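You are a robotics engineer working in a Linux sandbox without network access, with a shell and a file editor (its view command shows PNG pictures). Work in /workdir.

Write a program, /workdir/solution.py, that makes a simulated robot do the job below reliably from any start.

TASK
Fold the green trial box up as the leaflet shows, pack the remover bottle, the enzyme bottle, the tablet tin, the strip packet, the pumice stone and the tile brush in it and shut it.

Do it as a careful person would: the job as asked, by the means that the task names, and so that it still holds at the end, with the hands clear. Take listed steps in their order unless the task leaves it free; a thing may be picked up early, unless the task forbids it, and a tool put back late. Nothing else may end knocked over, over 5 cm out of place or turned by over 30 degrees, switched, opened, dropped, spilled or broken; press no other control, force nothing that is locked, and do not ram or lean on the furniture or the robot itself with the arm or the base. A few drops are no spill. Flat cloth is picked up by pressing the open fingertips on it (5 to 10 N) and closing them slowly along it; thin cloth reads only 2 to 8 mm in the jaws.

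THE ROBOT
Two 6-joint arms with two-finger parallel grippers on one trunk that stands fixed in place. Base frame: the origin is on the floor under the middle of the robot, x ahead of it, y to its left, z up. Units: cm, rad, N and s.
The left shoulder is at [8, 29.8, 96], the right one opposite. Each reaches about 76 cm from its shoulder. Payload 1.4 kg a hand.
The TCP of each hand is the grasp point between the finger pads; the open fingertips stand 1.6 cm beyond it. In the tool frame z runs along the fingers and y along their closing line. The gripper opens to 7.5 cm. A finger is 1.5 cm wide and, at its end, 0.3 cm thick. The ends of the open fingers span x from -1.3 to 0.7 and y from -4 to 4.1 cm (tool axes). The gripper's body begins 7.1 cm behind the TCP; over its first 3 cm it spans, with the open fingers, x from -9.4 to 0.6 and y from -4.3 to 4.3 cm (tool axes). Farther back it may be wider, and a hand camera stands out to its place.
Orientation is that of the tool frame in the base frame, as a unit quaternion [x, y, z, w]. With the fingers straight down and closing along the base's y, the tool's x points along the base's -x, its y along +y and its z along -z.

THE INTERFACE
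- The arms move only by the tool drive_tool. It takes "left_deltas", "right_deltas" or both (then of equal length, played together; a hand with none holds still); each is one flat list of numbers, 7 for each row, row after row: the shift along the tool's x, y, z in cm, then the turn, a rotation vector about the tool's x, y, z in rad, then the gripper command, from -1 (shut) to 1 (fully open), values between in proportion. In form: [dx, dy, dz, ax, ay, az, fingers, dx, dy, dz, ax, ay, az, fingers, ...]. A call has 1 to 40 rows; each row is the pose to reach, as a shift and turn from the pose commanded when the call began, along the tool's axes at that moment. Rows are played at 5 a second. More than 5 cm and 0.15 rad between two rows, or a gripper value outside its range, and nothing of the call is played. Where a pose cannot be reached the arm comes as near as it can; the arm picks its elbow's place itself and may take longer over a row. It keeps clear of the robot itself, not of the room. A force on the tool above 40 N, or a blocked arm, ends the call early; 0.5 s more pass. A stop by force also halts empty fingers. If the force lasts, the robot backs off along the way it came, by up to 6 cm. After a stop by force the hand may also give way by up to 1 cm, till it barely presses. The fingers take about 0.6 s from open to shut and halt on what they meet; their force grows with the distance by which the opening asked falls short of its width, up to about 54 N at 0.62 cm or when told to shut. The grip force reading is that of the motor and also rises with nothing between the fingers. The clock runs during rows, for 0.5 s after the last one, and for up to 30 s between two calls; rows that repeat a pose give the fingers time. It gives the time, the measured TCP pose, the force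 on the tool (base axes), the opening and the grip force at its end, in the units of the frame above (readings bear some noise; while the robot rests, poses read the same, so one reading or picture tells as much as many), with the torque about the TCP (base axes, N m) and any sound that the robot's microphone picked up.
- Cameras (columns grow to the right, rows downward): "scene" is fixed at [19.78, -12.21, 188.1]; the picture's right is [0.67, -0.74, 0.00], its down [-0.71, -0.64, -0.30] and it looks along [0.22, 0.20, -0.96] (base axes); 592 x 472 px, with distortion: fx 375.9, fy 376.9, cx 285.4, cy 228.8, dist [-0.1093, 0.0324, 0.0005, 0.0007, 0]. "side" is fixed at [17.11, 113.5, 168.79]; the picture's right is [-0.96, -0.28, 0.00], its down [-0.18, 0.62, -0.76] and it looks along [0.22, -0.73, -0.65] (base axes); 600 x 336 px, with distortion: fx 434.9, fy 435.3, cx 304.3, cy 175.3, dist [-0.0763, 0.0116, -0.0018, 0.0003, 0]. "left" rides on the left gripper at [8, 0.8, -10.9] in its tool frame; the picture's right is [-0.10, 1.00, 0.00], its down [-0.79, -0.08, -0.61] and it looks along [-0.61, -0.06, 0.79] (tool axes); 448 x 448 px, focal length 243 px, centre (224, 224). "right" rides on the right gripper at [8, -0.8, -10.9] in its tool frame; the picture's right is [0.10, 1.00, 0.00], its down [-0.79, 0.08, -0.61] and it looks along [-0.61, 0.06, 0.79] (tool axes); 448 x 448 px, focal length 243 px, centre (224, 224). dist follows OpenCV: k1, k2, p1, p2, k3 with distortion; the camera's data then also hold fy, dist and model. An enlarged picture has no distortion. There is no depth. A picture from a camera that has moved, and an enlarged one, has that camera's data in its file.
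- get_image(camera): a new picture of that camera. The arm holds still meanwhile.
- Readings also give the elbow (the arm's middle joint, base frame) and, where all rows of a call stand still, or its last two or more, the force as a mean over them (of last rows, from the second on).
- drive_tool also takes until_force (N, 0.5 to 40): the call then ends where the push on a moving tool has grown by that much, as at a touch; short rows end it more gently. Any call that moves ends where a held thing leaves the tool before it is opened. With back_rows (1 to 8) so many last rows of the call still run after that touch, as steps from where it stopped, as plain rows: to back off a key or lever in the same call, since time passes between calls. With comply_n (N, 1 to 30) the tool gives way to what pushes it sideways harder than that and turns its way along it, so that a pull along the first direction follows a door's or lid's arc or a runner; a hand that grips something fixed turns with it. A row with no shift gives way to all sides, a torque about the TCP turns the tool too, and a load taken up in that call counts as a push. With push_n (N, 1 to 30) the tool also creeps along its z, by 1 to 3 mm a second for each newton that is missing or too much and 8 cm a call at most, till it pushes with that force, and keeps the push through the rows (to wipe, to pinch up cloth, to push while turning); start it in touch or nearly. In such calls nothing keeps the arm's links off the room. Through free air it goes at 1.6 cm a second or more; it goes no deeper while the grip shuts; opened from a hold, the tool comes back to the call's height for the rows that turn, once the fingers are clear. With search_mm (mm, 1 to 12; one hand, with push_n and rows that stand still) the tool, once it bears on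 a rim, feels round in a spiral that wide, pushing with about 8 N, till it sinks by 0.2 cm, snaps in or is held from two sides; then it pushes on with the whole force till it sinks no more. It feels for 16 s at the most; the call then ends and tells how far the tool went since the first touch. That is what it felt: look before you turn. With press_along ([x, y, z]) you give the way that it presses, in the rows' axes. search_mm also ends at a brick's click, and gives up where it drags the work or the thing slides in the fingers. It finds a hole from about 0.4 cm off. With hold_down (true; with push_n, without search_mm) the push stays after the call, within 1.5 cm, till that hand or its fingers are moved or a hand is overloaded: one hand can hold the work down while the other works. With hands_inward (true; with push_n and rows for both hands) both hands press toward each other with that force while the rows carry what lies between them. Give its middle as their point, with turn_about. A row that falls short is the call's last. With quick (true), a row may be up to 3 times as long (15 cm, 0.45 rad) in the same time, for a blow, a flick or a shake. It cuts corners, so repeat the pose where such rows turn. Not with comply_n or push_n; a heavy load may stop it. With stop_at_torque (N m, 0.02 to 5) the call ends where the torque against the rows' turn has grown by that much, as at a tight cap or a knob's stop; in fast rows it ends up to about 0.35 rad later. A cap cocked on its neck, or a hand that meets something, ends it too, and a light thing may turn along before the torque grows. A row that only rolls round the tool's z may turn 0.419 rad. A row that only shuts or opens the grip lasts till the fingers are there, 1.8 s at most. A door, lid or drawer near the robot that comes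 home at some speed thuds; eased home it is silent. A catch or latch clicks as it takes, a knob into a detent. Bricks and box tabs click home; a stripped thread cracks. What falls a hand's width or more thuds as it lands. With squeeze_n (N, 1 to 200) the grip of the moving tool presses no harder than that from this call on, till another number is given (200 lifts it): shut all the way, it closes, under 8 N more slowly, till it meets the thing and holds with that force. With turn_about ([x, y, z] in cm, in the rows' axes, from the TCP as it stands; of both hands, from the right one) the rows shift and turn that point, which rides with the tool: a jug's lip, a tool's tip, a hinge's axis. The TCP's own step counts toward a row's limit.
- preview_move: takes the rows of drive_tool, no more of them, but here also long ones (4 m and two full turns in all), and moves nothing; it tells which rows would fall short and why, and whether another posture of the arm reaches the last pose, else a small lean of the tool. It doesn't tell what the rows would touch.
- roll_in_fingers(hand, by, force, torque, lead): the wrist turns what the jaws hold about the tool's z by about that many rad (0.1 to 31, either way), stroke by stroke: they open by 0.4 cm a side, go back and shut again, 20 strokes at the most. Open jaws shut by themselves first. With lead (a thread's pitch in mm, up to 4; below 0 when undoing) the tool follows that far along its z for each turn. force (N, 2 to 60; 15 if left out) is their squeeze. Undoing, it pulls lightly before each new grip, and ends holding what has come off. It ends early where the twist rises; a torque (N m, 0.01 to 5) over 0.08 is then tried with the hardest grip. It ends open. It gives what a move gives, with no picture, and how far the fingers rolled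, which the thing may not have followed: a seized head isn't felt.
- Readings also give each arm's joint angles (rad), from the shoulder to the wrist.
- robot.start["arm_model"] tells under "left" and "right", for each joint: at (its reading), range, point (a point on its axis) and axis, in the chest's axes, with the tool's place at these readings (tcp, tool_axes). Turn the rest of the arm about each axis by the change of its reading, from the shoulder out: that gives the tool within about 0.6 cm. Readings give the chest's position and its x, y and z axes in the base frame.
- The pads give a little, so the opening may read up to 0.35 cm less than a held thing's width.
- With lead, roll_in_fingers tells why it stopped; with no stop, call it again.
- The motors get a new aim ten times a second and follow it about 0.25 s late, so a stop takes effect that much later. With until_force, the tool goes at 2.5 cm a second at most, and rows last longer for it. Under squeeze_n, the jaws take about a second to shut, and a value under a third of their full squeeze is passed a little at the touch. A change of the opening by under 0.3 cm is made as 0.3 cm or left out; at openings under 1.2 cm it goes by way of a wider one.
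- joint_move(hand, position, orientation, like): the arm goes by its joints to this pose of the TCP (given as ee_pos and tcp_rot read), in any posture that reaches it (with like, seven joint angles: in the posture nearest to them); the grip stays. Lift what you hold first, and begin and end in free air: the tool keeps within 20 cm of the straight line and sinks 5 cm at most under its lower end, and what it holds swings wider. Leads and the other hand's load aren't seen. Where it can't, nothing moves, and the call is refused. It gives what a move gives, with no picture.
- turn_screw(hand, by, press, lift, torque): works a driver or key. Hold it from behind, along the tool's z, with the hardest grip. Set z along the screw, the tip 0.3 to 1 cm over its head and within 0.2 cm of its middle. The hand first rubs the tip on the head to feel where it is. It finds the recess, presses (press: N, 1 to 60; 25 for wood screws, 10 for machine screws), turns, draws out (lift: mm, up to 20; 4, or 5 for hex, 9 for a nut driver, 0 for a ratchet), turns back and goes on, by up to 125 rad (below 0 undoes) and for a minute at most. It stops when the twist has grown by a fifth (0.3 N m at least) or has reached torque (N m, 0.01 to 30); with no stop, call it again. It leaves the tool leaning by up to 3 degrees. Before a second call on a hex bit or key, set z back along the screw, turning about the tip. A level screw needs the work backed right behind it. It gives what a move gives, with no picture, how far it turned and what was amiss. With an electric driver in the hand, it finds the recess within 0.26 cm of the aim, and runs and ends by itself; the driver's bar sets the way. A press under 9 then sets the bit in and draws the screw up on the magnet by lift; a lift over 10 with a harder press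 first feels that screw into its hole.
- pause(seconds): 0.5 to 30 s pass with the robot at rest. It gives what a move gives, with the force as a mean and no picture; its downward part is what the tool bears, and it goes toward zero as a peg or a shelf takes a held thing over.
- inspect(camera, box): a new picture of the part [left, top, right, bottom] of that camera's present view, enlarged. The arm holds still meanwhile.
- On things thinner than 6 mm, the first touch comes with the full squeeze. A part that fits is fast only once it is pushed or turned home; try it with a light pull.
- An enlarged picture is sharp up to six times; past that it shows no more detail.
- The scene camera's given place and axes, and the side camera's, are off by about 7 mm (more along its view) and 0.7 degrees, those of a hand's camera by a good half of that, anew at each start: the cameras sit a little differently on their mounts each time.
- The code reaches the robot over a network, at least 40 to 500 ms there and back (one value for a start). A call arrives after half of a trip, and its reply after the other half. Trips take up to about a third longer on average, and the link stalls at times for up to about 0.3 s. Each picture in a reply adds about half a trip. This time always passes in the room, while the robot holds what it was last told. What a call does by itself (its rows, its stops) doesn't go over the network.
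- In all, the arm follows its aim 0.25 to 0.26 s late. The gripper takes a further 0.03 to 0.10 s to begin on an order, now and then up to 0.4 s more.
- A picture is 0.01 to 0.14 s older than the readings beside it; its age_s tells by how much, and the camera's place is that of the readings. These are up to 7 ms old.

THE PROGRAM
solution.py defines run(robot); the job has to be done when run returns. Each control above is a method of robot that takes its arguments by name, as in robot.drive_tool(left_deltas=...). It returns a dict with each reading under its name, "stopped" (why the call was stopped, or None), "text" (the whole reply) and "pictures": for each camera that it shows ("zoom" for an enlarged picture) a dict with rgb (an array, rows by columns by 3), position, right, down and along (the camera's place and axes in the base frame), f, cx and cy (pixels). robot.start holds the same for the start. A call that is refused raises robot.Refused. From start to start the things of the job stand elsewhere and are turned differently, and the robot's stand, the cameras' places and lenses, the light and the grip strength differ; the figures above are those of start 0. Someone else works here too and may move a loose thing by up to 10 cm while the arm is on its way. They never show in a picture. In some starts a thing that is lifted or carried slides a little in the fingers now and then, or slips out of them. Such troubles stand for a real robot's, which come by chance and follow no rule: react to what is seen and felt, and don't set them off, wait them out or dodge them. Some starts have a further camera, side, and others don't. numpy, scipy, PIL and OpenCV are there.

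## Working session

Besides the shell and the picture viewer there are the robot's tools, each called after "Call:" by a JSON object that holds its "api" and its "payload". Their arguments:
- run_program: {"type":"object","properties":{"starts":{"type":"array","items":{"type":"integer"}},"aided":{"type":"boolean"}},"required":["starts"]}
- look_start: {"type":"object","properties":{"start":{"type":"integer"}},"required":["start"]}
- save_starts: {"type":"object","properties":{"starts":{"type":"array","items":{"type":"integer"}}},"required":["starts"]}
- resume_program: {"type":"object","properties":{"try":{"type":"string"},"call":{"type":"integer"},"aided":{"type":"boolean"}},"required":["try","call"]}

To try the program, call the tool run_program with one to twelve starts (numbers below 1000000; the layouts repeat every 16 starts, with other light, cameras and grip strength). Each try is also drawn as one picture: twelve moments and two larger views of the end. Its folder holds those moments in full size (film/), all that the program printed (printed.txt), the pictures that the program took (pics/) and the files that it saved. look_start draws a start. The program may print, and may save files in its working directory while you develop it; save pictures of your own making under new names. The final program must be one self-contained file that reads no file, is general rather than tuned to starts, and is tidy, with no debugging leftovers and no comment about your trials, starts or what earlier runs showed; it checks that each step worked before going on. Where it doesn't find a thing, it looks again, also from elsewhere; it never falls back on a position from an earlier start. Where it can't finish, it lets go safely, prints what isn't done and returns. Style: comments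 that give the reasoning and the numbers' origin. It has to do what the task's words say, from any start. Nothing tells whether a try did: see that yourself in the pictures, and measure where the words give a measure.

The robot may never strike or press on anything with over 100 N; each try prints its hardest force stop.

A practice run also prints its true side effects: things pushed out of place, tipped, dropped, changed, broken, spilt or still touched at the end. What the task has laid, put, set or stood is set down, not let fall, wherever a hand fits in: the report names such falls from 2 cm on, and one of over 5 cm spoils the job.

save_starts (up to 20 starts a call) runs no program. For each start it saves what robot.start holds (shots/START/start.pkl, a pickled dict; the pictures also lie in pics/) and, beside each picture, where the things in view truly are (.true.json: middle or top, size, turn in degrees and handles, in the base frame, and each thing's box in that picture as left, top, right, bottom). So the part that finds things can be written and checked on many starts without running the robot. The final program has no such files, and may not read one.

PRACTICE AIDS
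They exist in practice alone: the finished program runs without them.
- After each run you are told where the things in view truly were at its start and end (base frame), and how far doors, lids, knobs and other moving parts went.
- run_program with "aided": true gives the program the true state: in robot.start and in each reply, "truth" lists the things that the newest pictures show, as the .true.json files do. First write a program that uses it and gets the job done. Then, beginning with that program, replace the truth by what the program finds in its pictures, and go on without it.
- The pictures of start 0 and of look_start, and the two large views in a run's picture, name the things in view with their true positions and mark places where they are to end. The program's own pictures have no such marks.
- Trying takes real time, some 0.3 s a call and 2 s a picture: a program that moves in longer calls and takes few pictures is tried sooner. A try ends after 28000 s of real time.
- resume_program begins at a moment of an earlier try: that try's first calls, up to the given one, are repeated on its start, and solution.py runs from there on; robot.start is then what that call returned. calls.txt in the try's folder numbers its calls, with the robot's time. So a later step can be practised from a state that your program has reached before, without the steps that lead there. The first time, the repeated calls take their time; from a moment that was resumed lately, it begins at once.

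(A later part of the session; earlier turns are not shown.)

```bash
cd /workdir && cat fold.py
```

```text
from things import *

SIDES = {1: "far", -1: "near"}


def ramp(out, lean, slant, flip):
    """Tool orientation with one pad facing the box as a ramp; slant leans the hand along the edge, camera first."""
    tilt = turn(np.cross(UP, out), rad(lean))
    return frame(tilt @ turn(out, -flip * rad(slant)) @ -UP, tilt @ out * flip)


def pad_side(R, out):
    """Which finger (the sign of the tool's y) lies toward out."""
    return np.sign(R[:, 1] @ out)


class Arc:
    """A fingertip's way round a crease: angles (degrees) count from out toward over; radii is a table of (angle, radius)."""

    def __init__(self, hinge, out, over, *radii):
        self.hinge, self.out, self.over, self.radii = hinge, out, over, np.array(radii).T

    def ray(self, angle):
        return np.cos(rad(angle)) * self.out + np.sin(rad(angle)) * self.over

    def at(self, angle, beyond=0.0):
        return self.hinge + (np.interp(angle, *self.radii) + beyond) * self.ray(angle)

    def angle(self, place):
        d = place - self.hinge
        return 90 + np.degrees(np.arctan2(-d @ self.out, d @ self.over))


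def sweep(rig, finger, arc, goal, force, most, step=14):
    """Push a panel round its crease. Each aim lies just ahead of where the finger has really got to, and the push grows while it lags."""
    angle, more, stuck = arc.angle(finger.where()), 0.0, 0
    while angle < goal - 3 and stuck < 2:
        aim = min(angle + step, goal)
        rig.move(finger.to(arc.at(aim), force(angle) + more * arc.ray(angle + 90)), rest=1)
        last, angle = angle, arc.angle(finger.where())
        log("    sweep %.0f more %.1f" % (angle, more), finger.where() - arc.at(angle), finger.hand.felt)
        stuck += more >= most and angle < last + 2
        more = np.clip(more + 2.5 * (0.7 - (angle - last) / (aim - last)), -2, most)
    return angle


def raised(box, *stages):
    """Points of the panels that stand off the table, now and at these further stages of folding."""
    points = np.vstack([Box(*box.p[:2], box.yaw, {**box.angles, **stage}).cloud() for stage in ({}, *stages)])
    return points[points[:, 2] > TABLE + 0.7]


def holders(rig, hand, box, spots, force, walls):
    """Ranked ways for this hand to press the box down at one of the spots."""
    def options():
        for azimuth, tilt, spin in product(range(0, 360, 45), (10, 22, 34, 46), (-100, -50, 0, 50, 100)):
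            finger = Finger(hand, box, leaning(azimuth, tilt, spin))
            for u, v in spots:
                press = finger.to((u, v, 0.3), force)
                q = press.joints()
                give = 1 if q is None else np.abs(hand.push(q, press.force)[3:]).max()
                if give < 0.18:
                    yield (tilt / 40) ** 2 + abs(spin) / 300 + 5 * give, (finger, np.array([u, v, 0.0]), force), [press]
    return Site([*rig.obstacles.values(), walls]).rank(options())


def hold(rig, finger, spot, force):
    rig.go(finger.to(spot + 5 * UP))
    rig.move(finger.to(spot + UP), finger.to(spot + 0.2 * UP, rows=3), finger.to(spot + 0.2 * UP, force, 4))
    rig.holder, finger.spot = finger, spot
    log("  hold", finger.hand.name, spot, finger.where() - spot, finger.hand.felt)


def let_go(rig):
    if rig.holder:
        finger, rig.holder = rig.holder, None
        place = finger.where()
        rig.move(finger.to(place, rows=3), finger.to(place + 6 * UP))


def with_holder(rig, what, hand, workers, spots, force, walls):
    """The best of these ways for one hand to work while the other holds the box down, which it then does."""
    if rig.holder and rig.holder.hand is hand.other and cdist([rig.holder.spot[:2]], spots).min() < 3:
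        choice = pair(workers, [Choice(rig.holder, 0, 9, hand.other.body_now())])
        if choice.margin > 0:
            return chosen(choice, what)[0]
    let_go(rig)
    worker, holder = chosen(pair(workers, holders(rig, hand.other, rig.box, spots, force, walls)), what)
    hold(rig, *holder)
    return worker


def approach(rig, waypoint):
    """Go to the start of a step, and take a last look from there."""
    rig.go(waypoint)
    check_place(rig)


def touch_down(rig, finger, place):
    approach(rig, finger.to(place + 4 * UP))
    rig.move(finger.to(place + UP), finger.to(place - 0.2 * UP, rows=4), finger.to(place - 0.2 * UP, -3 * UP, 2))
    finger.level += np.clip(finger.where()[2], -1, 1)
    log("  down", finger.where() - place, "level", round(finger.level, 2))


def pry(rig, finger, edge, out, push, rise):
    low = edge + 0.4 * rise * UP
    rig.move(finger.to(edge, -0.3 * push * out - 2 * UP, 3), finger.to(edge, -push * out - 2 * UP, 3), finger.to(edge, -push * out, 3),
             finger.to(edge + rise * UP, -push * out, 12), finger.to(low, -0.6 * push * out, 4), finger.to(low, rows=3), finger.to(low + 1.2 * out))


def side_arc(hinge, out):
    return Arc(hinge, out, UP, (0, 4.95), (22, 4.75), (55, 4.6), (80, 4.1), (140, 4.2))


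def side_workers(rig, hand, box, s):
    out = s * U

    def options():
        for v, slant, flip, lean in product((7, 3.5, 0, -3.5, -7), (0, 15, 30, 42), (1, -1), (18, 12)):
            finger, arc = Finger(hand, box, ramp(out, lean, slant, flip), 7.5), side_arc(10.15 * out + v * V, out)
            landing = finger.to(arc.at(0, 1.2))
            if landing.joints() is not None and landing.place[0] > rig.edge + 1:
                yield hand.hardness(landing.joints()) / 3 + (18 - lean) / 6, (finger, arc), \
                    [landing, finger.to(arc.at(0, 0.2), -12 * out), *(finger.to(arc.at(a), push * arc.ray(a + 90)) for a, push in ((60, 4.5), (100, 4.5), (148, 12)))]
    return Site(rig.obstacles.values(), [raised(box)]).rank(options())


def plan_side(rig, box, s):
    name, best = SIDES[s], NO_CHOICE
    walls = raised(box, {name: 60}, {name: 100}, {name: 135})
    for hand in rig.hands.values():
        workers = side_workers(rig, hand, box, s)
        if workers:
            spots = [(-s * u, -hand.side * v) for u in (2, 6) for v in (6, 2, -2)]
            best = max(best, pair(workers, holders(rig, hand.other, box, spots, 7 * s * U - 20 * UP, walls),
                                  lambda worker, holder: abs(worker[1].hinge[1] - holder[1][1]) / 6), key=lambda c: c.score)
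    return best


def fold_side(rig, s):
    name, out = SIDES[s], s * U
    (finger, arc), holder = chosen(plan_side(rig, rig.box, s), f"raise the {name} side")
    log("side", finger.hand.name, arc.hinge, finger.R[:, 0], finger.R[:, 2])
    hold(rig, *holder)
    angle = rig.box.angles.get(name, 0)
    if angle < 40:
        touch_down(rig, finger, arc.at(0, 1))
        if angle < 7:
            pry(rig, finger, arc.at(0, 0.2), out, 12, 2.8)
            peek("pried", name)
        rig.move(finger.to(arc.at(0, 1), -2 * UP, 5), finger.to(arc.at(0), -2 * UP, 4), finger.to(arc.at(0), -8 * out - 2 * UP, 3),
                 *(finger.to(arc.at(a), -push * out + 2 * UP, 3) for a, push in ((8, 8), (18, 8), (30, 6))))
    else:
        approach(rig, finger.to(arc.at(angle - 22, 2) + 4 * UP))
        rig.move(finger.to(arc.at(angle - 22, 2)), finger.to(arc.at(angle - 15), rows=3))
    if sweep(rig, finger, arc, 132, lambda a: 4 * arc.ray(a + 90) - np.interp(a, (30, 60), (3, 0)) * arc.ray(a), 5) > 120:
        for push in (11, 14, 17):
            rig.move(finger.to(arc.at(148), push * arc.ray(238), 5))
            log("  overbent", push, round(arc.angle(finger.where())), finger.where() - arc.at(148), finger.hand.felt)
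            if arc.angle(finger.where()) > 151:
                break
        if arc.angle(finger.where()) < 168:
            rig.pause(10)
        peek("overbent", name)
    rig.move(*(finger.to(arc.at(a), rows=2) for a in np.arange(min(arc.angle(finger.where()) - 10, 135), 60, -15)), finger.to(arc.hinge + 3 * out + 8 * UP))
    rig.box.angles[name] = 88
    let_go(rig)


def carry_box(rig, target):
    """Slide the blank to another place by one of its raised sides."""
    box = rig.box

    def options():
        for hand, s, v, slant, flip in product(rig.hands.values(), SIDES, (-4, 0, 4), (0, 20), (1, -1)):
            R, grip = ramp(s * U, 0, slant, flip), np.array([10.15 * s, v, 3.4])
            here, there = Finger(hand, box, R, 4.0, (0, 0, 0)), Finger(hand, target, R, 4.0, (0, 0, 0))
            if box.angles.get(SIDES[s], 0) > 70:
                yield abs(v) / 10 + slant / 50, (here, there, grip, s), [here.to(grip + 0.5 * s * U), here.to(grip + 5 * UP), there.to(grip), there.to(grip + 5 * UP)]
    here, there, grip, s = chosen(Site(rig.obstacles.values()).choose(options()), "move the blank")
    free = grip + 0.3 * s * U
    rig.park(here.hand.other)
    approach(rig, here.to(free + 5 * UP))
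    rig.move(here.to(free), here.to(grip, width=0, rows=5), rest=3)
    log("  gripped", here.hand.name, grip, here.hand.width)
    if here.hand.width < 0.08:
        raise Trouble("the fingers missed the side")
    rig.move(there.to(grip + 0.2 * UP, width=0), there.to(grip, width=0), speed=5)
    box.place(*target.p[:2], target.yaw)
    rig.move(there.to(free, rows=4), there.to(free + 5 * UP))


def overhang(R, side, direction):
    """How far a fingertip stands out from its pad's end in a level direction, and how much farther the finger does for each cm above."""
    edges = np.array([(x, side * y, -1) for x in (-1, 0) for y in (0, 0.27)]) @ R.T
    corners = np.array([(x, side * y, 0) for x in (-0.75, 0.75) for y in (0, 0.3)]) @ R.T
    return (corners @ direction).max(), max(0, (edges @ direction / np.maximum(edges[:, 2], 0.1)).max())


def ear_name(s, e):
    return SIDES[s] + (" back ear" if e > 0 else " front ear")


def fold_ear(rig, s, e):
    box, out, name, hand = rig.box, s * U, ear_name(s, e), rig.left if e > 0 else rig.right
    hinge = np.array([s * (10.15 + 1.8 / np.tan(rad(box.angles[SIDES[s]]))), 8.8 * e, 1.8])
    arc, start = Arc(hinge, e * V, -out, (0, 4.2), (60, 4.2), (100, 3.8)), box.angles.get(name, 0) - 22

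    def reach(finger, angle):
        tip, slope = overhang(finger.R, pad_side(finger.R, out), arc.ray(angle + 90))
        return tip + 3.2 * slope, slope

    def place(finger, angle):
        return arc.at(angle) - reach(finger, angle)[0] * arc.ray(angle + 90)

    def options():
        for lean, slant, flip, twist in product((0, 8), (0, 15, 30), (1, -1), (-20, 0, 20)):
            R = turn(UP, rad(twist)) @ ramp(out, lean, slant, flip)
            finger = Finger(hand, box, R, 7.5, (-0.1, 3.75 * pad_side(R, out), TIP))
            cost = sum(reach(finger, a)[0] for a in (0, 0, 0, 25, 50, 100, 155)) / 2 + 15 * max(reach(finger, a)[1] for a in (15, 40))
            yield cost, finger, [finger.to(place(finger, a)) for a in (start, 45, 100, 155)]
    walls = raised(box, {name: 90})
    finger = with_holder(rig, f"fold the {name}", hand, Site(rig.obstacles.values(), [walls]).rank(options()), [(0, -14 * e), (-4, -14 * e)], -12 * UP, walls)
    log("ear", name, finger.R[:, 0], finger.R[:, 2], [round(reach(finger, a)[1], 2) for a in (0, 15, 40)])
    approach(rig, finger.to(place(finger, start) + 5 * UP))
    rig.move(finger.to(place(finger, start)), *(finger.to(place(finger, a), arc.ray(a + 90)) for a in np.linspace(start + 20, 155, 10)), rest=12)
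    log("  at", finger.where() - place(finger, 155), hand.felt)
    peek("held", name)
    reached = min(arc.angle(finger.where()), 150)
    rig.move(*(finger.to(place(finger, a)) for a in np.linspace(reached - 15, reached / 2, 4)), finger.to(place(finger, reached / 2 - 5) + 5.5 * UP))
    box.angles[name] = 0.56 * reached


def nudge_side(rig, s):
    """Folding its ears leaves a side leaning out, where the crease's friction keeps it: push it upright till the ears meet the floor."""
    box, out, hand = rig.box, s * U, rig.right

    def options():
        for v, lean, slant, flip in product((-6, -3, 0, 3, 6), (5, -8, -20), (0, 15, 30), (1, -1)):
            R = ramp(out, lean, slant, flip)
            finger, place = Finger(hand, box, R, 5.0, (0, 2.5 * pad_side(R, out), TIP)), (10.3 + 0.03 * max(-lean, 0)) * out + v * V + 3.4 * UP
            yield slant / 30 + abs(lean - 5) / 20, (finger, place), [finger.to(place + 2.8 * out + 4 * UP), finger.to(place + 2.8 * out), finger.to(place, -3 * out)]
    finger, place = with_holder(rig, f"right the {SIDES[s]} side", hand, Site(rig.obstacles.values(), [raised(box)]).rank(options()), [(0, 4)], -16 * UP, raised(box))
    approach(rig, finger.to(place + 2.8 * out + 4 * UP))
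    rig.move(finger.to(place + 2.8 * out), finger.to(place, -3 * out, 5), rest=4)
    log("  nudged", finger.where() - place)
    peek("nudged", SIDES[s])
    rig.move(finger.to(place + 2.5 * out, rows=4), finger.to(place + 2.5 * out + 4 * UP))
    box.angles[SIDES[s]] = 88


def raise_front(rig):
    """Pry the blank's front end off the table, slide a pad under it as a ramp, and lift it upright."""
    box, hand = rig.box, rig.right

    def options():
        for u, slant, flip, lean in product((0, -2.5, 2.5), (0, 15, 30), (1, -1), (45, 38)):
            steep, flat = (Finger(hand, box, ramp(-V, a, slant, flip), 7.5) for a in (18, lean))
            arc = Arc(np.array([u, -9.15, 0]), -V, UP, (0, 7.4))
            edge = arc.at(0, 3.74)
            q = steep.to(edge).joints()
            if q is not None:
                yield hand.hardness(q) / 3 + (45 - lean) / 7 + slant / 30, (steep, flat, arc, edge), \
                    [steep.to(edge - 1.3 * V), steep.to(edge, 8 * V), flat.to(edge - V), *(flat.to(arc.at(a)) for a in (0, 45, 95))]
    steep, flat, arc, edge = with_holder(rig, "raise the front", hand, Site(rig.obstacles.values(), [raised(box)]).rank(options()),
                                         [(u, 4) for u in (-3, 0, 3)], -4 * V - 18 * UP, raised(box, {"front": 45}, {"front": 90}))
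    log("front", edge, flat.R[:, 0], flat.R[:, 2])
    touch_down(rig, steep, edge - 0.8 * V)
    if box.angles.get("front", 0) < 6:
        pry(rig, steep, edge, -V, 8, 5.2)
        peek("pried", "front")
    flat.level = steep.level
    rig.move(flat.to(edge - 1.2 * V + UP), flat.to(edge - V, -3 * UP, 4))
    flat.level += np.clip(flat.where()[2], -1, 1)
    rig.move(flat.to(edge + 0.1 * UP, rows=3), flat.to(arc.at(0) + 0.3 * UP, 3.6 * V + 1.6 * UP, 8))
    log("  under", flat.where() - arc.at(0), hand.felt)
    rig.move(*(flat.to(arc.at(a), 3 * arc.ray(a + 90)) for a in range(15, 88, 12)), rest=14)
    log("  up", flat.where() - arc.at(87))
    peek("held", "front")
    rig.move(*(flat.to(arc.at(a)) for a in (75, 60, 45)), flat.to(arc.at(35, 5)))
    box.angles["front"] = 52


def roll_over(rig):
    box, hand = rig.box, rig.right
    arc, start = Arc(-9.15 * V, -V, UP, (0, 9.7)), min(box.angles["front"], 65) - 18
    course = [(*arc.at(a)[1:], 3, 20, (a - 50) / 20 * arc.ray(a + 90)) for a in (start, 65, 90)]
    course += [(-7.6, 9.3, 5, 15, (0, 2.5, -2)), (-6.2, 8.2, 6, 8, (0, 1, -4)), (-5.5, 6.8, 5.6, 4, (0, 0, -5)), (-5.3, 5.4, 5, 0, (0, -1, -6)),
               (-5.4, 4.0, 4.3, 0, (0, -1, -6)), (-5.6, 2.5, 3.9, 0, (0, 0, -6)), (-5.7, 1.1, 3.8, -3, (0, 0, -4)), (-7.0, 1.2, 2.9, -10, (0, 0, -2)),
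               (-8.4, 1.2, 1.25, -15, (0, 0, 0))]

    def options():
        for u, slant, flip in product((0, -2), (0, 12, 24), (1, -1)):
            finger = Finger(hand, box, ramp(-V, 0, slant, flip))

            def to(v, z, width, lean, force=(0, 0, 0), rows=3, u=u, finger=finger, slant=slant, flip=flip):
                return finger.to((u, v, z), force, rows, ramp(-V, lean, slant, flip), width, (-0.1, pad_side(finger.R, V) * width / 2, TIP))
            yield abs(u) / 4 + slant / 24, to, [to(*c) for c in course[1::2]]
    to = with_holder(rig, "roll the inner wall over", hand, Site(rig.obstacles.values()).rank(options()), [(u, v) for u in (-3, 0, 3) for v in (4, 7.5)],
                     -16 * UP, raised(box, {"front": 90}, {"front": 90, "top": 90}))
    approach(rig, to(*arc.at(start, 3)[1:], 3, 20))
    rig.clicks = 0
    rig.move(*(to(*c) for c in course), rest=4)
    log("  shut", Finger(hand, box, np.eye(3), 0.0, (0, 0, TIP)).where(), hand.width, hand.felt, rig.clicks)
    peek("shut", "front", "top", "inner")
    rig.move(to(-8.4, 1.0, 1.25, -15, -16 * UP), to(-8.4, 1.0, 1.6, -15, -12 * UP), rest=3)
    log("  drag", Finger(hand, box, np.eye(3), 0.0, (0, 0, TIP)).where(), hand.width, hand.felt, rig.clicks)
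    rig.move(to(-8.3, 1.0, 1.95, -15, -5 * UP), to(-8.0, 1.2, 2.8, -12), rest=3)
    rig.move(to(-7.4, 1.4, 2.8, 0), to(-7.4, 7.2, 2.8, 0), to(-8.8, 6.8, 0, 0), to(-8.8, 5.6, 0, 0, -16 * UP, 5))
    log("  pressed", Finger(hand, box, np.eye(3), 0.0, (0, 0, TIP)).where(), hand.felt, rig.clicks)
    rig.move(to(-8.8, 5.6, 0, 0), to(-8.8, 9, 0, 0))
    box.angles.update(front=90, top=86, inner=94)
```

```bash
cd /workdir && cat lid.py && cat pack.py
```

```text
from fold import *

WALL_GRIP = np.array([0, -8.8, 2.2])


def front_grips(hand, box):
    """Ways to take the box by its double front wall: (cost, finger, place)."""
    for u, slant, flip in product((0, -4, 4), (0, 15, 30, -15), (1, -1)):
        finger = Finger(hand, box, ramp(-V, 0, slant, flip), 0.0, (0, 0, TIP))
        finger.spot = WALL_GRIP + u * U
        yield abs(u) / 8 + abs(slant) / 40, finger, finger.spot


def moved(finger, box, force=(0, 0, 0), rows=1):
    """The waypoint that puts the box there, for a finger that grips its front wall."""
    turned, shift = panel_poses(box.angles)["base"]
    return Finger(finger.hand, box, turned @ finger.R, 0.0, finger.point).to(turned @ finger.spot + shift - CARD / 2 * UP, force, rows)


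def take_wall(rig, finger, place):
    rig.park(finger.hand.other)
    approach(rig, finger.to(place + 7 * UP, width=4.5))
    rig.move(finger.to(place, width=4.5), finger.to(place, rows=5), rest=4, squeeze_n=35)
    log("  wall", finger.hand.name, finger.where() - place, finger.hand.width)
    rig.holder, finger.spot = finger, place
    if not 0.6 < finger.hand.width < 1.3:
        raise Trouble("the fingers missed the front wall")
    follow_grip(rig)


def follow_grip(rig):
    """The box goes where the hand that grips its wall goes."""
    finger = rig.holder
    p, R = finger.hand.now()
    along, (turned, shift) = R @ finger.R.T @ U, panel_poses(rig.box.angles)["base"]
    yaw = np.arctan2(along[1], along[0])
    rig.box.place(*(p + R @ finger.point - turn(UP, yaw) @ (turned @ finger.spot + shift))[:2], yaw)


def leave_wall(rig):
    finger, rig.holder = rig.holder, None
    rig.move(finger.to(finger.spot, rows=3), finger.to(finger.spot, width=3.5, rows=3), finger.to(finger.spot + 7 * UP, width=3.5), squeeze_n=200)


def shift_box(rig, target, later=()):
    """The right hand puts the box there by its front wall and keeps it so; its grip is to serve for the later places too."""
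    def options():
        for cost, finger, place in front_grips(rig.right, rig.box):
            yield cost, (finger, place), [finger.to(place + 7 * UP), *(moved(finger, b, -10 * UP) for b in (rig.box, target, *later))]
    if not rig.holder:
        take_wall(rig, *chosen(Site(rig.obstacles.values()).choose(options()), "take the front wall"))
    if apart(rig.box, target) > 2 or rig.box.angles.get("base", 0) != target.angles.get("base", 0):
        rig.park(rig.left)
        rig.move(moved(rig.holder, rig.box, UP, 3), moved(rig.holder, target, UP), moved(rig.holder, target, -10 * UP, 4), speed=6)
        rig.box.angles["base"] = target.angles.get("base", 0)
        follow_grip(rig)


def tip_tray(rig):
    """Tip the tray up about the back crease while the lid stays on the table."""
    box = rig.box

    def tipped(finger, place, angle):
        hinge = np.array([place[0], 9.15, 0.1])
        return finger.to(hinge, -min(angle, 60) / 10 * UP, 1, turn(U, -rad(angle)) @ finger.R, point=finger.point + finger.R.T @ (hinge - place))

    def options():
        for hand, top in product(rig.hands.values(), (85, 78, 70, 60)):
            for cost, finger, place in front_grips(hand, box):
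                yield cost + (85 - top) / 6, (finger, place, top), [finger.to(place + 7 * UP), *(tipped(finger, place, a) for a in (0, top / 2, top))]
    let_go(rig)
    finger, place, top = chosen(Site(rig.obstacles.values()).choose(options()), "tip the tray")
    log("tip", finger.hand.name, place, top)
    take_wall(rig, finger, place)
    rig.move(*(tipped(finger, place, a) for a in np.linspace(0, top, 26)), rest=15)
    peek("tipped", "back")
    rig.move(*(tipped(finger, place, a) for a in np.linspace(top, 0, 20)), finger.to(place))
    follow_grip(rig)
    box.angles["back"] = 0.33 * top
    leave_wall(rig)


def pinching(hand, box, name, point, R, angles, width, rows):
    """The waypoint of a fingertip at a point of the flat blank, once it is folded to these angles."""
    turned, shift = panel_poses(angles)[name]
    return Finger(hand, box, turned @ R, width, (0, 0, TIP)).to(turned @ point + shift, rows=rows)


def pinch(rig, hand, open_, shut):
    rig.move(open_, shut, rest=3)
    log("  pinched", hand.width, hand.felt)
    if hand.width < 0.08:
        raise Trouble("the fingers missed the card")


def fold_wing(rig, s):
    box, hand, name = rig.box, rig.left, SIDES[s] + " wing"

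    def options():
        for splay, lift in product((0, 15), (0, 15)):
            along = -V * np.cos(rad(splay)) - s * U * np.sin(rad(splay))

            def to(wing, width=0.0, draw=0.0, rows=1, R=frame(along, np.cross(along, -s * U)), lift=lift):
                angles = {**box.angles, name: wing, "back": box.angles["back"] + lift * np.clip((wing - 85) / 60, 0, 1)}
                return pinching(hand, box, name, [13.0 * s, 27.9, 0] - draw * R[:, 2], R, angles, width, rows)
            yield splay / 30 + lift / 40, to, [to(start, 4.5, 5), to(start), to(75), to(148), to(85, 2, 5)]
    observe(rig, "back")
    start = box.angles.get(name, 0)
    to = chosen(Site(rig.obstacles.values(), other=rig.right.body_now()).choose(options()), f"fold the {name}")
    rig.go(to(start, 4.5, 5))
    pinch(rig, hand, to(start, 4.5), to(start, rows=4))
    rig.move(*(to(a) for a in np.linspace(start, 148, 16)), rest=15)
    peek("held", name)
    rig.move(*(to(a) for a in np.linspace(140, 85, 7)), to(85, 2.2, rows=3), to(85, 2.2, 6))
    box.angles[name] = 84


def fold_flap(rig):
    box, hand = rig.box, rig.left

    def options():
        for u, slant, flip, low in product((0, -4, 4), (0, 20, 40), (1, -1), (45, 32)):
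            def to(flap, back, width=0.0, draw=0.0, rows=1, u=u, R=frame(-V * np.cos(rad(slant)) + U * np.sin(rad(slant)), UP * flip)):
                return pinching(hand, box, "flap", [u, 33.6, 0] - draw * R[:, 2], R, {**box.angles, "flap": flap, "back": back}, width, rows)
            yield slant / 80 + (50 - low) / 30 + abs(u) / 10, (to, low), \
                [to(start, rest, 4.5, 6), to(start, rest), to(60, (rest + low) / 2), to(125, low), to(72, rest, 3, 6)]
    observe(rig, "back")
    start, rest = box.angles.get("flap", 0), box.angles["back"]
    to, low = chosen(Site(rig.obstacles.values(), other=rig.right.body_now()).choose(options()), "fold the flap")
    rig.go(to(start, rest, 4.5, 6))
    pinch(rig, hand, to(start, rest, 4.5), to(start, rest, rows=4))
    rig.move(*(to(*angles) for angles in np.linspace((start, rest), (125, low), 20)), rest=15)
    peek("held", "flap")
    rig.move(*(to(*angles) for angles in np.linspace((118, low), (72, rest), 7)), to(72, rest, 3, rows=3), to(72, rest, 3, 6))
    box.angles["flap"] = 69


def outside(name, v, off=0.0, **angles):
    """A point on the outer face of the back wall, lid or flap."""
    turned, shift = panel_poses({"back": 90, **angles})[name]
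    return turned @ [0, v, -CARD / 2 - off] + shift


def miss(waypoint, box):
    p, R = waypoint.hand.now()
    return box.R.T @ (p + R @ waypoint.point - waypoint.place)


def shut_lid(rig):
    box, left, right = rig.box, rig.left, rig.right
    now = box.angles["back"], box.angles.get("lid", 0)
    course = [(45, 5, 29, 0.5), (60, 15, 28, 1), (72, 28, 26, 1.5), (81, 42, 24, 2), (87, 52, 23, 2.5), (90, 58, 22.5, 3)]
    course = [c for c in course[:-1] if c[0] + c[1] > sum(now) + 8] + course[-1:]
    course.insert(0, (*now, course[0][2] + 0.5, 0))
    stop, rest = np.array([0, 9.6, 4.3]), np.array([0, -8.0, 6.1])

    def pushers():
        for lean, slant, flip in product((60, 50), (0, 15, 30), (1, -1)):
            finger = Finger(left, box, ramp(V, lean, slant, flip), 0.0, (-0.1, 0, TIP))

            def to(back, lid, v, force, off=0.0, draw=0.0, finger=finger):
                normal = panel_poses({"back": back, "lid": lid})["lid"][0] @ UP
                return finger.to(outside("lid", v + draw, 0.3 + off, back=back, lid=lid), force * normal, 4)
            yield slant / 30 + (60 - lean) / 20, (finger, to), [to(*course[0], 2.5, 6), to(*course[0], 2.5), *(to(*c) for c in course), finger.to(stop, -6 * V)]

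    def jaws():
        for slant, flip in product((0, 15, 30), (1, -1)):
            def to(lid, flap, force=(0, 0, 0), shift=(0, 0, 0), lean=None, width=None, rows=3, slant=slant, flip=flip):
                upper, lower = outside("lid", 31.74 - 2.7, lid=lid), outside("flap", 31.74 + 2.8, lid=lid, flap=flap)
                _, dv, dz = upper - lower
                width = width or np.hypot(dv, dz)
                R = ramp(-V, np.degrees(np.arctan2(dz, dv)) if lean is None else lean, slant, flip)
                return Finger(right, box, R, width, (-0.1, pad_side(R, V) * width / 2, TIP)).to(upper + shift, force, rows)
            yield slant / 30, to, [to(50, 70, lean=20, width=7.5), to(64, 70), to(66, 112, 5 * V), to(80, 110, 5 * V), to(90, 90, -8 * UP, lean=10, width=7.5)]
    site = Site(rig.obstacles.values())
    (back, push), vee = chosen(site.choose(pushers()), "lift the lid"), chosen(site.choose(jaws()), "tuck the flap in")
    front = Finger(right, box, frame((0, np.sin(rad(48)), -np.cos(rad(48))), U), 6.0, (-0.1, 0, TIP))
    rig.park(left)
    approach(rig, front.to(rest + 4 * UP))
    rig.move(front.to(rest + 0.5 * UP), front.to(rest, -10 * UP, 5))
    rig.holder, front.spot = front, rest
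    rig.go(push(*course[0], 2.5, 6))
    rig.move(push(*course[0], 2.5), *(push(*c) for c in course))
    log("  down", left.felt, back.where() - outside("lid", 22.5, 0.3, lid=58))
    rig.move(front.to(rest, rows=3), front.to(rest - 6 * V + 1.5 * UP))
    box.angles.update(back=90, lid=58)
    rig.holder, back.spot = back, back.where()
    peek("shut", "back", "lid", "flap")
    rig.go(vee(46, 70, lean=20, width=7.5))
    rig.move(vee(63, 70, -1.5 * UP, lean=20, width=7.5, rows=8))
    rig.move(back.to(back.where() + (0, 2, 1)), back.to((0, 11.5, 8)), back.to(stop + 1.5 * V), back.to(stop, -2 * V, 4))
    log("  backed", back.where() - stop, miss(vee(63, 70, lean=20, width=7.5), box))
    peek("shut", "back", "lid", "flap")
    rig.move(vee(64, 60, -1.5 * UP), *(vee(64, f, (f - 60) / 52 * 3 * V - 1.5 * UP) for f in (80, 96, 112)), back.to(stop, -2 * V, 3), back.to(stop, -4 * V, 9))
    trim = np.zeros(3)
    for _ in range(3):
        error = miss(vee(64, 112, shift=(back.where() - stop) * V), box) * (V + UP)
        log("  folded", error, back.where() - stop, right.felt, left.felt)
        peek("shut", "back", "lid", "flap")
        if np.abs(error).max() < 0.35:
            break
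        trim -= error
        rig.move(vee(64, 112, 3 * V - 1.5 * UP, trim))
    rig.move(vee(79, 112, 3 * V - 2.5 * UP, trim, rows=8))
    log("  entered", miss(vee(79, 112), box), right.felt)
    peek("shut", "back", "lid", "flap")
    rig.move(vee(80, 75, -3 * UP, rows=5), vee(80, 90, -3 * UP, lean=12, width=7.5, rows=8), back.to(stop, -2 * V, 5))
    log("  free", miss(vee(80, 90, lean=12, width=7.5), box), right.felt)
    rig.move(vee(90, 90, -5 * UP, lean=12, width=7.5, rows=10), rest=10)
    log("  pressed", miss(vee(90, 90, lean=12, width=7.5), box), right.felt)
    peek("shut", "back", "lid", "flap")
    rig.holder = None
    rig.move(vee(90, 90, lean=12, width=7.5), vee(90, 90, shift=6 * UP, lean=12, width=7.5, rows=8), back.to(stop, rows=2), back.to(stop + 3 * V + 2 * UP))
    box.angles.update(back=90, lid=90, flap=90)
    rig.park(left)
from lid import *

GRIP_HEIGHT = 0.7


class Grasp:
    """A way to take a thing by its long sides and to set it down elsewhere. Taken with a lean, it rolls square to the pads."""

    def __init__(self, hand, kind, source, target, slant, flip, lean, offset):
        self.hand, self.width, self.lean = hand, kind.size[1], lean
        self.square, R = ramp(V, 0, slant, flip), ramp(V, lean, slant, flip)
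        point = lowest(self.square, 0) * [1, 0, 1] if slant else (-0.1, 0, TIP)
        self.taker, self.putter = Finger(hand, source, R, 0.0, point), Finger(hand, target, self.square, 0.0, point)
        self.spot = np.array([offset, 0, self.height(0.6)])

    def height(self, play):
        return max(GRIP_HEIGHT, 0.35 + np.sin(rad(abs(self.lean))) * (self.width + play + 0.6) / 2)

    def take(self, above=0.0, play=None, rows=1):
        width = 0.0 if play is None else min(self.width + play, 7.5)
        return self.taker.to((self.spot[0], 0, self.height(play or 0.6) + above), rows=rows, width=width)

    def put(self, above=0.0, play=None, force=(0, 0, 0), rows=1):
        return self.putter.to(self.spot + above * UP, force, rows, width=0.0 if play is None else self.width + play)


def turned(place, angle):
    other = copy(place)
    other.yaw, other.R = place.yaw + angle, place.R @ turn(UP, angle)
    return other


def in_box(rig, item):
    return np.abs(rig.box.local(item.p)[:2]).max() < 9.2


def others(rig, kind):
    return [cloud for name, cloud in rig.obstacles.items() if name != kind.name]


def plan_item(rig, kind, item, target):
    is_round, play = kind.solids is TIN, 1.2 if in_box(rig, item) else 2.4

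    def options():
        for hand, yaw, slant, flip, way, lean, offset in product(rig.hands.values(), np.radians(range(0, 180, 20)) if is_round else [0], (0, 15, -15, 30, 42),
                                                                 (1, -1), (0, np.pi), (0, 10, -10, 20, -20), (0,) if is_round else (0, 1.5, -1.5)):
            g = Grasp(hand, kind, turned(item, yaw), turned(target, way), slant, flip, lean, offset)
            swing = abs(wrap(g.putter.frame.yaw - g.taker.frame.yaw))
            yield abs(slant) / 30 + (lean / 12) ** 2 + abs(offset) / 2 + swing / 15, (g, play), [g.take(0, play), g.take(), g.take(6, play), g.put(0, 0.6), g.put(8, 0.6)]
    return Site([cloud for cloud in others(rig, kind) if np.abs(rig.box.local(cloud.mean(0))[:2]).max() > 9.2], [raised(rig.box)]).choose(options())


def shove(rig, kind, target):
    """Slide a thing that can't be taken where it lies to a better place, with the shut fingertips."""
    item = rig.items[kind.name]
    around, points = others(rig, kind) + [rig.box.cloud()], block(kind.size) @ item.R.T
    free, ways = Cloud(*around), [(length, turn(UP, rad(a)) @ U) for length in (5, 9) for a in range(0, 360, 30)]
    for length, way in sorted(ways, key=lambda w: w[0] + abs(np.linalg.norm(item.p + w[0] * w[1] - [12, np.sign(item.p[1]) * 28, TABLE]) - 32)):
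        there = Frame(*(item.p + length * way)[:2], item.yaw)
        if there.p[0] < rig.edge + 4 or min(free.gap(item.p + t * way + points, 0) for t in (length / 2, length)) < 1.5 or plan_item(rig, kind, there, target).margin < 0.8:
            continue
        ahead = np.abs(points @ cross(UP, way)) < 1.2
        start = item.p - TABLE * UP + ((points[ahead] @ way).min() - 1.2) * way + 0.8 * UP

        def options():
            for hand, azimuth, tilt, spin in product(rig.hands.values(), range(0, 360, 30), (10, 25, 37, 48), range(-180, 180, 30)):
                finger = Finger(hand, Frame(), leaning(azimuth, tilt, spin))
                path = [finger.to(start + 5 * UP), finger.to(start), finger.to(start + (length + 1) * way), finger.to(start + length * way + 5 * UP)]
                yield tilt / 20, path, path
        choice = Site(around, [rig.obstacles[kind.name]]).choose(options())
        if choice.margin > -0.3:
            path = chosen(choice, f"slide the {kind.name}")
            rig.go(path[0])
            rig.move(*path[1:], speed=6)
            return note_item(rig, kind, there)


def look_at_item(rig, hand, kind):
    """Find a thing again near where it was, with the camera of the hand above it; False if it isn't there."""
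    view, item, box = rig.look(hand.name), rig.items[kind.name], rig.box
    for plate in box.plates():
        normal = cross(plate[1] - plate[0], plate[2] - plate[1])
        if (box.local(view.p) - plate[0]) @ normal * ((box.local(item.p + UP) - plate[0]) @ normal) < 0:
            view.hide([plate @ box.R.T + box.p])
    inside = in_box(rig, item)
    for reach, most, least in ((2, 20, 0.5 if inside else 0.7), (12, 180, 0.68)):
        score, found = spot_item(view, kind, item, reach, most, on_card=inside)
        log("  item", kind.name, round(score, 2), item.local(found.p)[:2], round(np.degrees(wrap(found.yaw - item.yaw))))
        peek("item", view, kind, found)
        if score > least:
            note_item(rig, kind, found)
            return True
    return False


def pick_up(rig, kind, target):
    """Plan, go above the thing and look; plan anew if it lies elsewhere by then."""
    for _ in range(5):
        item = rig.items[kind.name]
        choice = plan_item(rig, kind, item, target)
        if choice.margin < -0.5 and not in_box(rig, item):
            shove(rig, kind, target)
            item = rig.items[kind.name]
            choice = plan_item(rig, kind, item, target)
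        g, play = chosen(choice, f"take the {kind.name}")
        log("grasp", g.hand.name, g.taker.R[:, 2], g.spot)
        rig.park(g.hand.other)
        rig.go(g.take(7 if in_box(rig, item) else 5, play))
        if not look_at_item(rig, g.hand, kind):
            rig.park(g.hand)
            find_items(rig, [kind])
            continue
        found = rig.items[kind.name]
        if np.linalg.norm(found.p - item.p) > 2 or abs(wrap(found.yaw - item.yaw)) > 0.3:
            continue
        g.taker.frame = turned(found, g.taker.frame.yaw - item.yaw)
        rig.move(g.take(2.2, play))
        g.taker.trim = (g.spot - g.taker.where()) * (U + V)
        rig.move(g.take(0, play), g.take(0, 0.6, 3), g.take(rows=2), rest=5, squeeze_n=25)
        log("  took", g.hand.width, g.taker.where() - g.spot, g.taker.trim)
        if abs(g.hand.width - g.width) < 0.7:
            return g
        rig.move(g.take(0, play, 3), g.take(7, play), squeeze_n=200)
    raise Trouble(f"the {kind.name} can't be taken")


def set_down(rig, g):
    rig.move(g.put(3))
    g.putter.trim = (g.spot - g.putter.where()) * (U + V)
    rig.move(g.put(1.2), g.put(-0.2, None, -2 * UP, 4), rest=3)
    log("  set", g.hand.width, g.putter.where() - g.spot, g.putter.trim, g.hand.felt)
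    g.hand.load = None
    rig.move(g.put(0, 0.6, rows=3), g.put(0, 0.6, rows=2), g.put(8, 0.6), squeeze_n=200)


def transfer(rig, kind, target):
    """Take a thing to the place that target() gives, and see where it has come to lie."""
    g = pick_up(rig, kind, target())
    hand, source, way = g.hand, rig.items[kind.name], g.putter.frame.yaw - target().yaw
    held = np.r_[g.taker.where()[0], g.spot[1:]]
    hand.load = (block(kind.size) - held) @ g.square + g.taker.point
    del rig.obstacles[kind.name]
    try:
        rig.move(g.take(7 if in_box(rig, source) else 5))
        g.spot = held
        rig.go(g.put(7 if in_box(rig, target()) else 5))
        if in_box(rig, target()):
            observe(rig)
        g.putter.frame = turned(target(), way)
        if abs(hand.width - g.width) > 0.8:
            raise Trouble(f"the {kind.name} has slipped")
    except Trouble:
        if hand.width > 1.5:
            g.putter.frame = g.taker.frame
            rig.go(g.put(7))
            set_down(rig, g)
        note_item(rig, kind, source)
        raise
    set_down(rig, g)
    note_item(rig, kind, g.putter.frame)
    return look_at_item(rig, hand, kind)


def packing_place(box, kind):
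    place = Frame(*box.at(*kind.spot, 0)[:2], box.yaw + np.arctan2(-kind.across[0], kind.across[1]))
    place.p[2] += CARD
    return place


def packed(rig, kind, play):
    """Whether a thing lies within play (cm) of its place, and clear of where the wings and the flap come down."""
    item = rig.items[kind.name]
    u, v, _ = rig.box.local(np.vstack(kind.solids) @ item.R.T + item.p).T
    return np.linalg.norm(rig.box.local(item.p)[:2] - kind.spot) < play and np.abs(u).max() < 9.35 and v.min() > -7.75


def work_zone(box, stations):
    """Points that the blank passes over on its way to these stations, and that the hands need round it there."""
    flat = np.vstack(list(PANEL_CLOUDS.values()))[::2]
    room = np.vstack([block((42, 24, 0))[::2], block((14, 8, 0))[::2] - 23 * V])
    places = [Frame(*(box.p + t * (s.p - box.p))[:2], box.yaw + t * wrap(s.yaw - box.yaw)) for s in stations for t in np.linspace(0, 1, 7)]
    return np.vstack([flat @ place.R.T + place.p for place in places] + [room @ s.R.T + s.p for s in stations])


def put_aside(rig, kind, zone):
    """Take a thing to the nearest vacant place outside the zone from which it is easily taken again."""
    item, around = rig.items[kind.name], Cloud(*(cloud * [1, 1, 0] for cloud in others(rig, kind)))
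    places = [Frame(x, y, item.yaw + yaw) for x in np.arange(max(rig.edge + 6, 26), 62, 3) for y in range(-57, 58, 3) for yaw in (0, np.pi / 2)]
    for place in sorted(places, key=lambda place: np.linalg.norm(place.p - item.p) + abs(place.yaw - item.yaw)):
        points = block((*kind.size[:2], 0))[::2] @ place.R.T + place.p
        if zone.gap(points, 0) > 3.5 and around.gap(points * [1, 1, 0], 0) > 3.5 and plan_item(rig, kind, place, place).score > -0.3:
            log("aside", kind.name, item.p[:2], place.p[:2])
            return transfer(rig, kind, lambda: place)
    raise Trouble(f"there is no room to put the {kind.name} aside")
```

```bash
cd /workdir && cat devh.py && cat dry.py && cat solution.py && cat show.sh
```

```text
"""development harness: logging, truth, checkpoints"""
import numpy as np, pickle, sys, cv2, time, traceback, os
import core
np.set_printoptions(precision=2,suppress=True,linewidth=260)
FILE=open('log.txt','w')
def say(*a): print(*a,file=FILE,flush=True)
core.LOG[0]=say
import job
from job import *
SH={'left side':'near','right side':'far','left back ear':'near back ear','right back ear':'far back ear','left front ear':'near front ear','right front ear':'far front ear',
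    'front wall':'front','wall top':'top','inner wall':'inner','back wall':'back','lid':'lid','lid flap':'flap','left lid wing':'near wing','right lid wing':'far wing'}
def short(n): return n.replace('near ','n').replace('far ','f').replace('back ear','BE').replace('front ear','FE')
TIMES={}
class Proxy:
    def __init__(s,robot,n=0,truth=None):
        s.r=robot; s.n=n; s.start=robot.start; s.Refused=robot.Refused; s.truth=truth or {}; s.moved=n; s.t=0; s.note(robot.start)
    def note(s,r):
        for t in r.get('truth',[]) or []:
            n=t['name'].replace('green trial box ',''); s.truth[SH.get(n,n)]=dict(t,seen=s.n)
    def __getattr__(s,name):
        def f(**k):
            s.n+=1; t=time.time(); r=getattr(s.r,name)(**k); s.last=r
            if name in('get_image','inspect'): s.note(r)
            else: s.moved=s.n
            c=TIMES.setdefault(name,[0,0,0]); c[0]+=1; c[1]+=time.time()-t; now=r.get('t',s.t); c[2]+=now-s.t; s.t=now
            x=[f'{a}:{b}' for a,b in r.items() if not any(w in a for w in('left_','right_','chest','joints allow','pictures','text','truth','taken','times','stop','out of reach')) and a!='t' and b is not None]
            if x: say('   #',s.n,x)
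            return r
        return f
    def fresh(s): return {n:t for n,t in s.truth.items() if t['seen']>s.moved}
look0=Rig.look
def look(rig,camera,box=None):
    v=look0(rig,camera,box)
    if isinstance(rig.robot,Proxy):
        p=dict(next(iter(rig.robot.last['pictures'].values()))); p['rgb']=cv2.imencode('.png',p['rgb'])[1]
        v.meta=dict(pic=p,camera=camera,p=v.p,R=v.R,wood=rig.wood.get(camera,WOOD),solids=[np.array(list(product(*zip(*PLATE))))]+[s for h in rig.hands.values() for s in h.solids(h.name!=camera)])
    return v
Rig.look=look
def unpack(m):
    v=View(dict(m['pic'],rgb=cv2.imdecode(m['pic']['rgb'],1)),m['wood']); v.p,v.R,v.camera=m['p'],m['R'],m['camera']; v.hide(m['solids']); return v
def mine(rig,t):
    """a true place in the program's frame"""
    a,b=rig.first; return Frame(*a.at(*b.local(np.array(t['centre'])))[:2],rad(t['yaw'])+a.yaw-b.yaw)
def angles(T): return ' '.join(f"{short(k)}={t['now']:.0f}" for k,t in sorted(T.items()) if 'now' in t and abs(t['now'])>1.5)
def hooks(rig,assist=False,pics=('shut',)):
    P=rig.robot; os.makedirs('obs',exist_ok=True)
    def peek(tag,*a):
        T=P.fresh()
        if tag=='observed':
            views,free=a; b=rig.box; t=T.get('green trial box')
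            if not hasattr(rig,'first') and P.truth: t0=P.truth['green trial box']; rig.first=Frame(*b.p[:2],b.yaw),Frame(*t0['centre'][:2],rad(t0['yaw']))
            true=t and mine(rig,t)
            pickle.dump(dict(views=[v.meta for v in views],free=free,box=(*b.p[:2],b.yaw),angles=b.angles,truth=T,true=true and (*true.p[:2],true.yaw)),open(f'obs/{P.n:03d}.pkl','wb'))
            err=true and np.r_[true.local(b.p)[:2],np.degrees(wrap(b.yaw-true.yaw))]
            bad=[n for n in free if n in T and abs(T[n]['now']-b.angles[n])>8]+(['pose'] if t and not b.angles.get('base') and apart(true,b)>0.8 else [])
            say(f'  [{P.n} t{P.t:.0f}]','VISBAD '+str(bad) if bad else 'est',b.p[:2],round(np.degrees(b.yaw),1),{short(n):round(b.angles[n]) for n in free},'err',err,'TRUE',angles(T))
            if assist:
                for n in bad:
                    if n=='pose': b.place(*true.p[:2],true.yaw)
                    else: b.angles[n]=T[n]['now']
        elif tag=='item':
            view,kind,found=a; t=T.get(kind.name); true=t and mine(rig,t)
            pickle.dump(dict(views=[view.meta],kind=kind.name,found=(found.p,found.R),truth=T),open(f'obs/{P.n:03d}_item.pkl','wb'))
            if t: say(f'  [{P.n}] item err',true.local(found.p)[:2],round((np.degrees(found.yaw-true.yaw)+90)%180-90),'z',t['centre'][2],'tilt',t['tilt'],'in box',rig.box.local(true.p)[:2])
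        elif P.truth:
            cam=rig.holder.hand.other.name if rig.holder else 'scene'; v=rig.look(cam)
            if tag in pics: keep(v,f'{tag}{P.n}_{cam}')
            say(f'  [{P.n}] {tag}:',angles(P.fresh()))
    core.LOG[1]=peek
def keep(view,name,box=None):
    im=view.rgb[:,:,::-1]; im=np.clip(im*(110/np.median(im)),0,255).astype(np.uint8)
    if box is not None:
        im[np.isnan(view.card)]//=2
        for x in rim(view,*box.seen_from(view),panel_poses(box.angles)).px: cv2.circle(im,tuple(np.round(x).astype(int)),1,(0,0,255),-1)
    if name: cv2.imwrite(name+'.png',im)
    return im
def save(rig):
    P=rig.robot; rig.robot=None; reply,rig.reply=getattr(rig,'reply',None),None; fixed=rig.fixed; rig.fixed={c:copy(v) for c,v in fixed.items()}
    for v in rig.fixed.values(): v.rgb=v.tint=v.card=None
    pickle.dump((rig,P.n,P.truth),open(f'obs/st_{P.n}.pkl','wb')); rig.robot,rig.reply,rig.fixed=P,reply,fixed
def load(robot,run,n):
    rig,n,truth=pickle.load(open(f'/workdir/runs/{run}/obs/st_{n}.pkl','rb')); rig.robot=robot and Proxy(robot,n,truth); return rig
def play(rig,first=0,last=8,**k):
    """the job's stages with a checkpoint before each step"""
    hooks(rig,**k)
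    def logger(*a):
        if a[0]=='STEP': save(rig); a=(*a,f'@{rig.robot.n}',f't{rig.robot.t:.0f}',time.strftime('%H:%M'))
        if not a[0].startswith('   travel') or a[-1]>0: say(*a)
    core.LOG[0]=logger
    for number in range(first,last+1):
        logger('STEP',f'== stage {number}')
        try: STAGES[number][1](rig)
        except (Trouble,rig.robot.Refused) as e:
            say('FAILED',number,e,[f"{f.name}:{f.lineno}" for f in traceback.extract_tb(sys.exc_info()[2])][1:]); rig.back_off(); return
    logger('STEP','== end'); say('DONE')
def guard(f):
    def run(robot):
        t=time.time(); say('began',time.strftime('%H:%M:%S'))
        try: f(robot)
        except Exception: say("EXC",[f"{f.name}:{f.lineno}" for f in traceback.extract_tb(sys.exc_info()[2])][1:],repr(sys.exc_info()[1]))
        say('took %.0f s, cpu %.0f'%(time.time()-t,time.process_time()),'calls,real,robot:',{k:np.round(v).tolist() for k,v in TIMES.items()})
    return run
job.print=say
def explain(rig,ways,walls=(),others=()):
    for w in ways:
        q=w.joints()
        if q is None: print('  no ik'); continue
        H=w.hand; c,a,r,sl=b=H.body(q,w.width,w.force)
        print('  q',q,'plate %.1f %.1f'%(plate_gap(c,r),plate_gap(a,r)),'slack %.1f'%sl,'table %.1f'%((c[8:,2]-r[8:]).min()-TABLE),
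          ' '.join('%s %.1f'%(k[:4],Cloud(o).gap(c,r)) for k,o in rig.obstacles.items() if Cloud(o).gap(c,r)<3),'walls %.1f'%Cloud(*walls).gap(c[8:],r[8:]),'other %.1f'%min([mutual_gap(b,o) for o in others]+[99]))
"""dry run of the job against a robot that is always where it is told to be: dry.py START [all]"""
import os,sys,pickle,time,glob; N=int(sys.argv[1]); os.chdir('/workdir'); sys.path.insert(0,'/workdir')
from tr import truth; T=truth(N)
os.makedirs(f'/tmp/dry/{N}',exist_ok=True); os.chdir(f'/tmp/dry/{N}')
import devh; from devh import *
import calib,things,pack as packm
S=pickle.load(open(f'/workdir/shots/{N}/start.pkl','rb'))
class Fake:
    start=S; Refused=KeyError
    def reply(s,**k): return {**{a:b for a,b in S.items() if a not in('arm_model','pictures')},'pictures':{}}
    drive_tool=pause=joint_move=reply
    def get_image(s,camera,**k): return {'pictures':{camera:S['pictures'][camera]}}
    inspect=get_image
Rig.read=lambda s,r: None
play0=Rig.play
def p(s,*a,**k):
    play0(s,*a,**k); f=sys._getframe(); names={}
    while f: names[f.f_code.co_name]=f; f=f.f_back
    least=0.88 if 'take_wall' in names else 0.2
    for n in('pick_up','transfer'):
        if n in names and 'g' in names[n].f_locals: least=names[n].f_locals['g'].width
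    if 'roll_over' in names: s.clicks=2
    for h in s.hands.values():
        h.q=h.goal+h.way*h.backlash; h.width=max(h.opening,least); b=h.body_now(); g=mutual_gap(b,h.other.body_now())
        if h in a[0] and (b.slack<0 or g<1): say('DRY tight',h.name,round(b.slack,1),round(g,1),list(names)[1:4])
Rig.play=p
import __main__
def stub(f,g): f.__code__=g.__code__; f.__defaults__=g.__defaults__; f.__globals__['M']=__main__
def cal(rig,hand):
    for f in sorted(glob.glob(f'/workdir/runs/*_start{N}/st_cal.pkl')): hand.set_error(pickle.load(open(f,'rb'))['hands'][hand.name]['error'])
def items(rig,kinds):
    t=T['green trial box']; rig.first=Frame(*rig.box.p[:2],rig.box.yaw),Frame(*t['centre'][:2],rad(t['yaw']))
    for k in kinds: note_item(rig,k,mine(rig,T[k.name]))
stub(calib.observe,lambda rig,*free:0); stub(calib.survey,lambda rig,hand:M.cal(rig,hand)); stub(things.find_items,lambda rig,kinds:M.items(rig,kinds))
stub(packm.look_at_item,lambda rig,hand,kind:True); devh.save=lambda rig:None
t=time.time(); guard(lambda r:play(Rig(Proxy(r))))(Fake())
L=open('log.txt').read().splitlines()
if len(sys.argv)>2: print('\n'.join(l[:200] for l in L if not l.startswith(('  ','STEP'))))
else:
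    print(N,' '.join((l.split()[-3][:5]+':' if float(l.split()[-1])<1 or float(l.split()[-2])<-4 else '')+('%s/%s'%tuple(l.split()[-2:]) if float(l.split()[-1])<1 or float(l.split()[-2])<-4 else '.') for l in L if l.startswith('PLAN')),'%.0fs'%(time.time()-t))
    print(''.join('    '+l[:170]+'\n' for l in L if l.startswith(('EXC','DRY','FAIL','TROU','aside','first','   travel'))),end='')
import sys; sys.path.insert(0,'/workdir')
from devh import *
@guard
def run(robot):
    play(Rig(Proxy(robot)),assist=True)
#!/bin/bash
# show.sh cols scale : log + montage of the pictures saved by the last run
cd /workdir; R=$(ls -d runs/* | tail -1); echo $R; cut -c1-260 $R/log.txt; rm -f v/a.png
F=$(ls -tr $R/*.png | grep -v film.png); [ -n "$F" ] && python3 mont.py v/a.png ${1:-4} ${2:-0.6} $F; true
```

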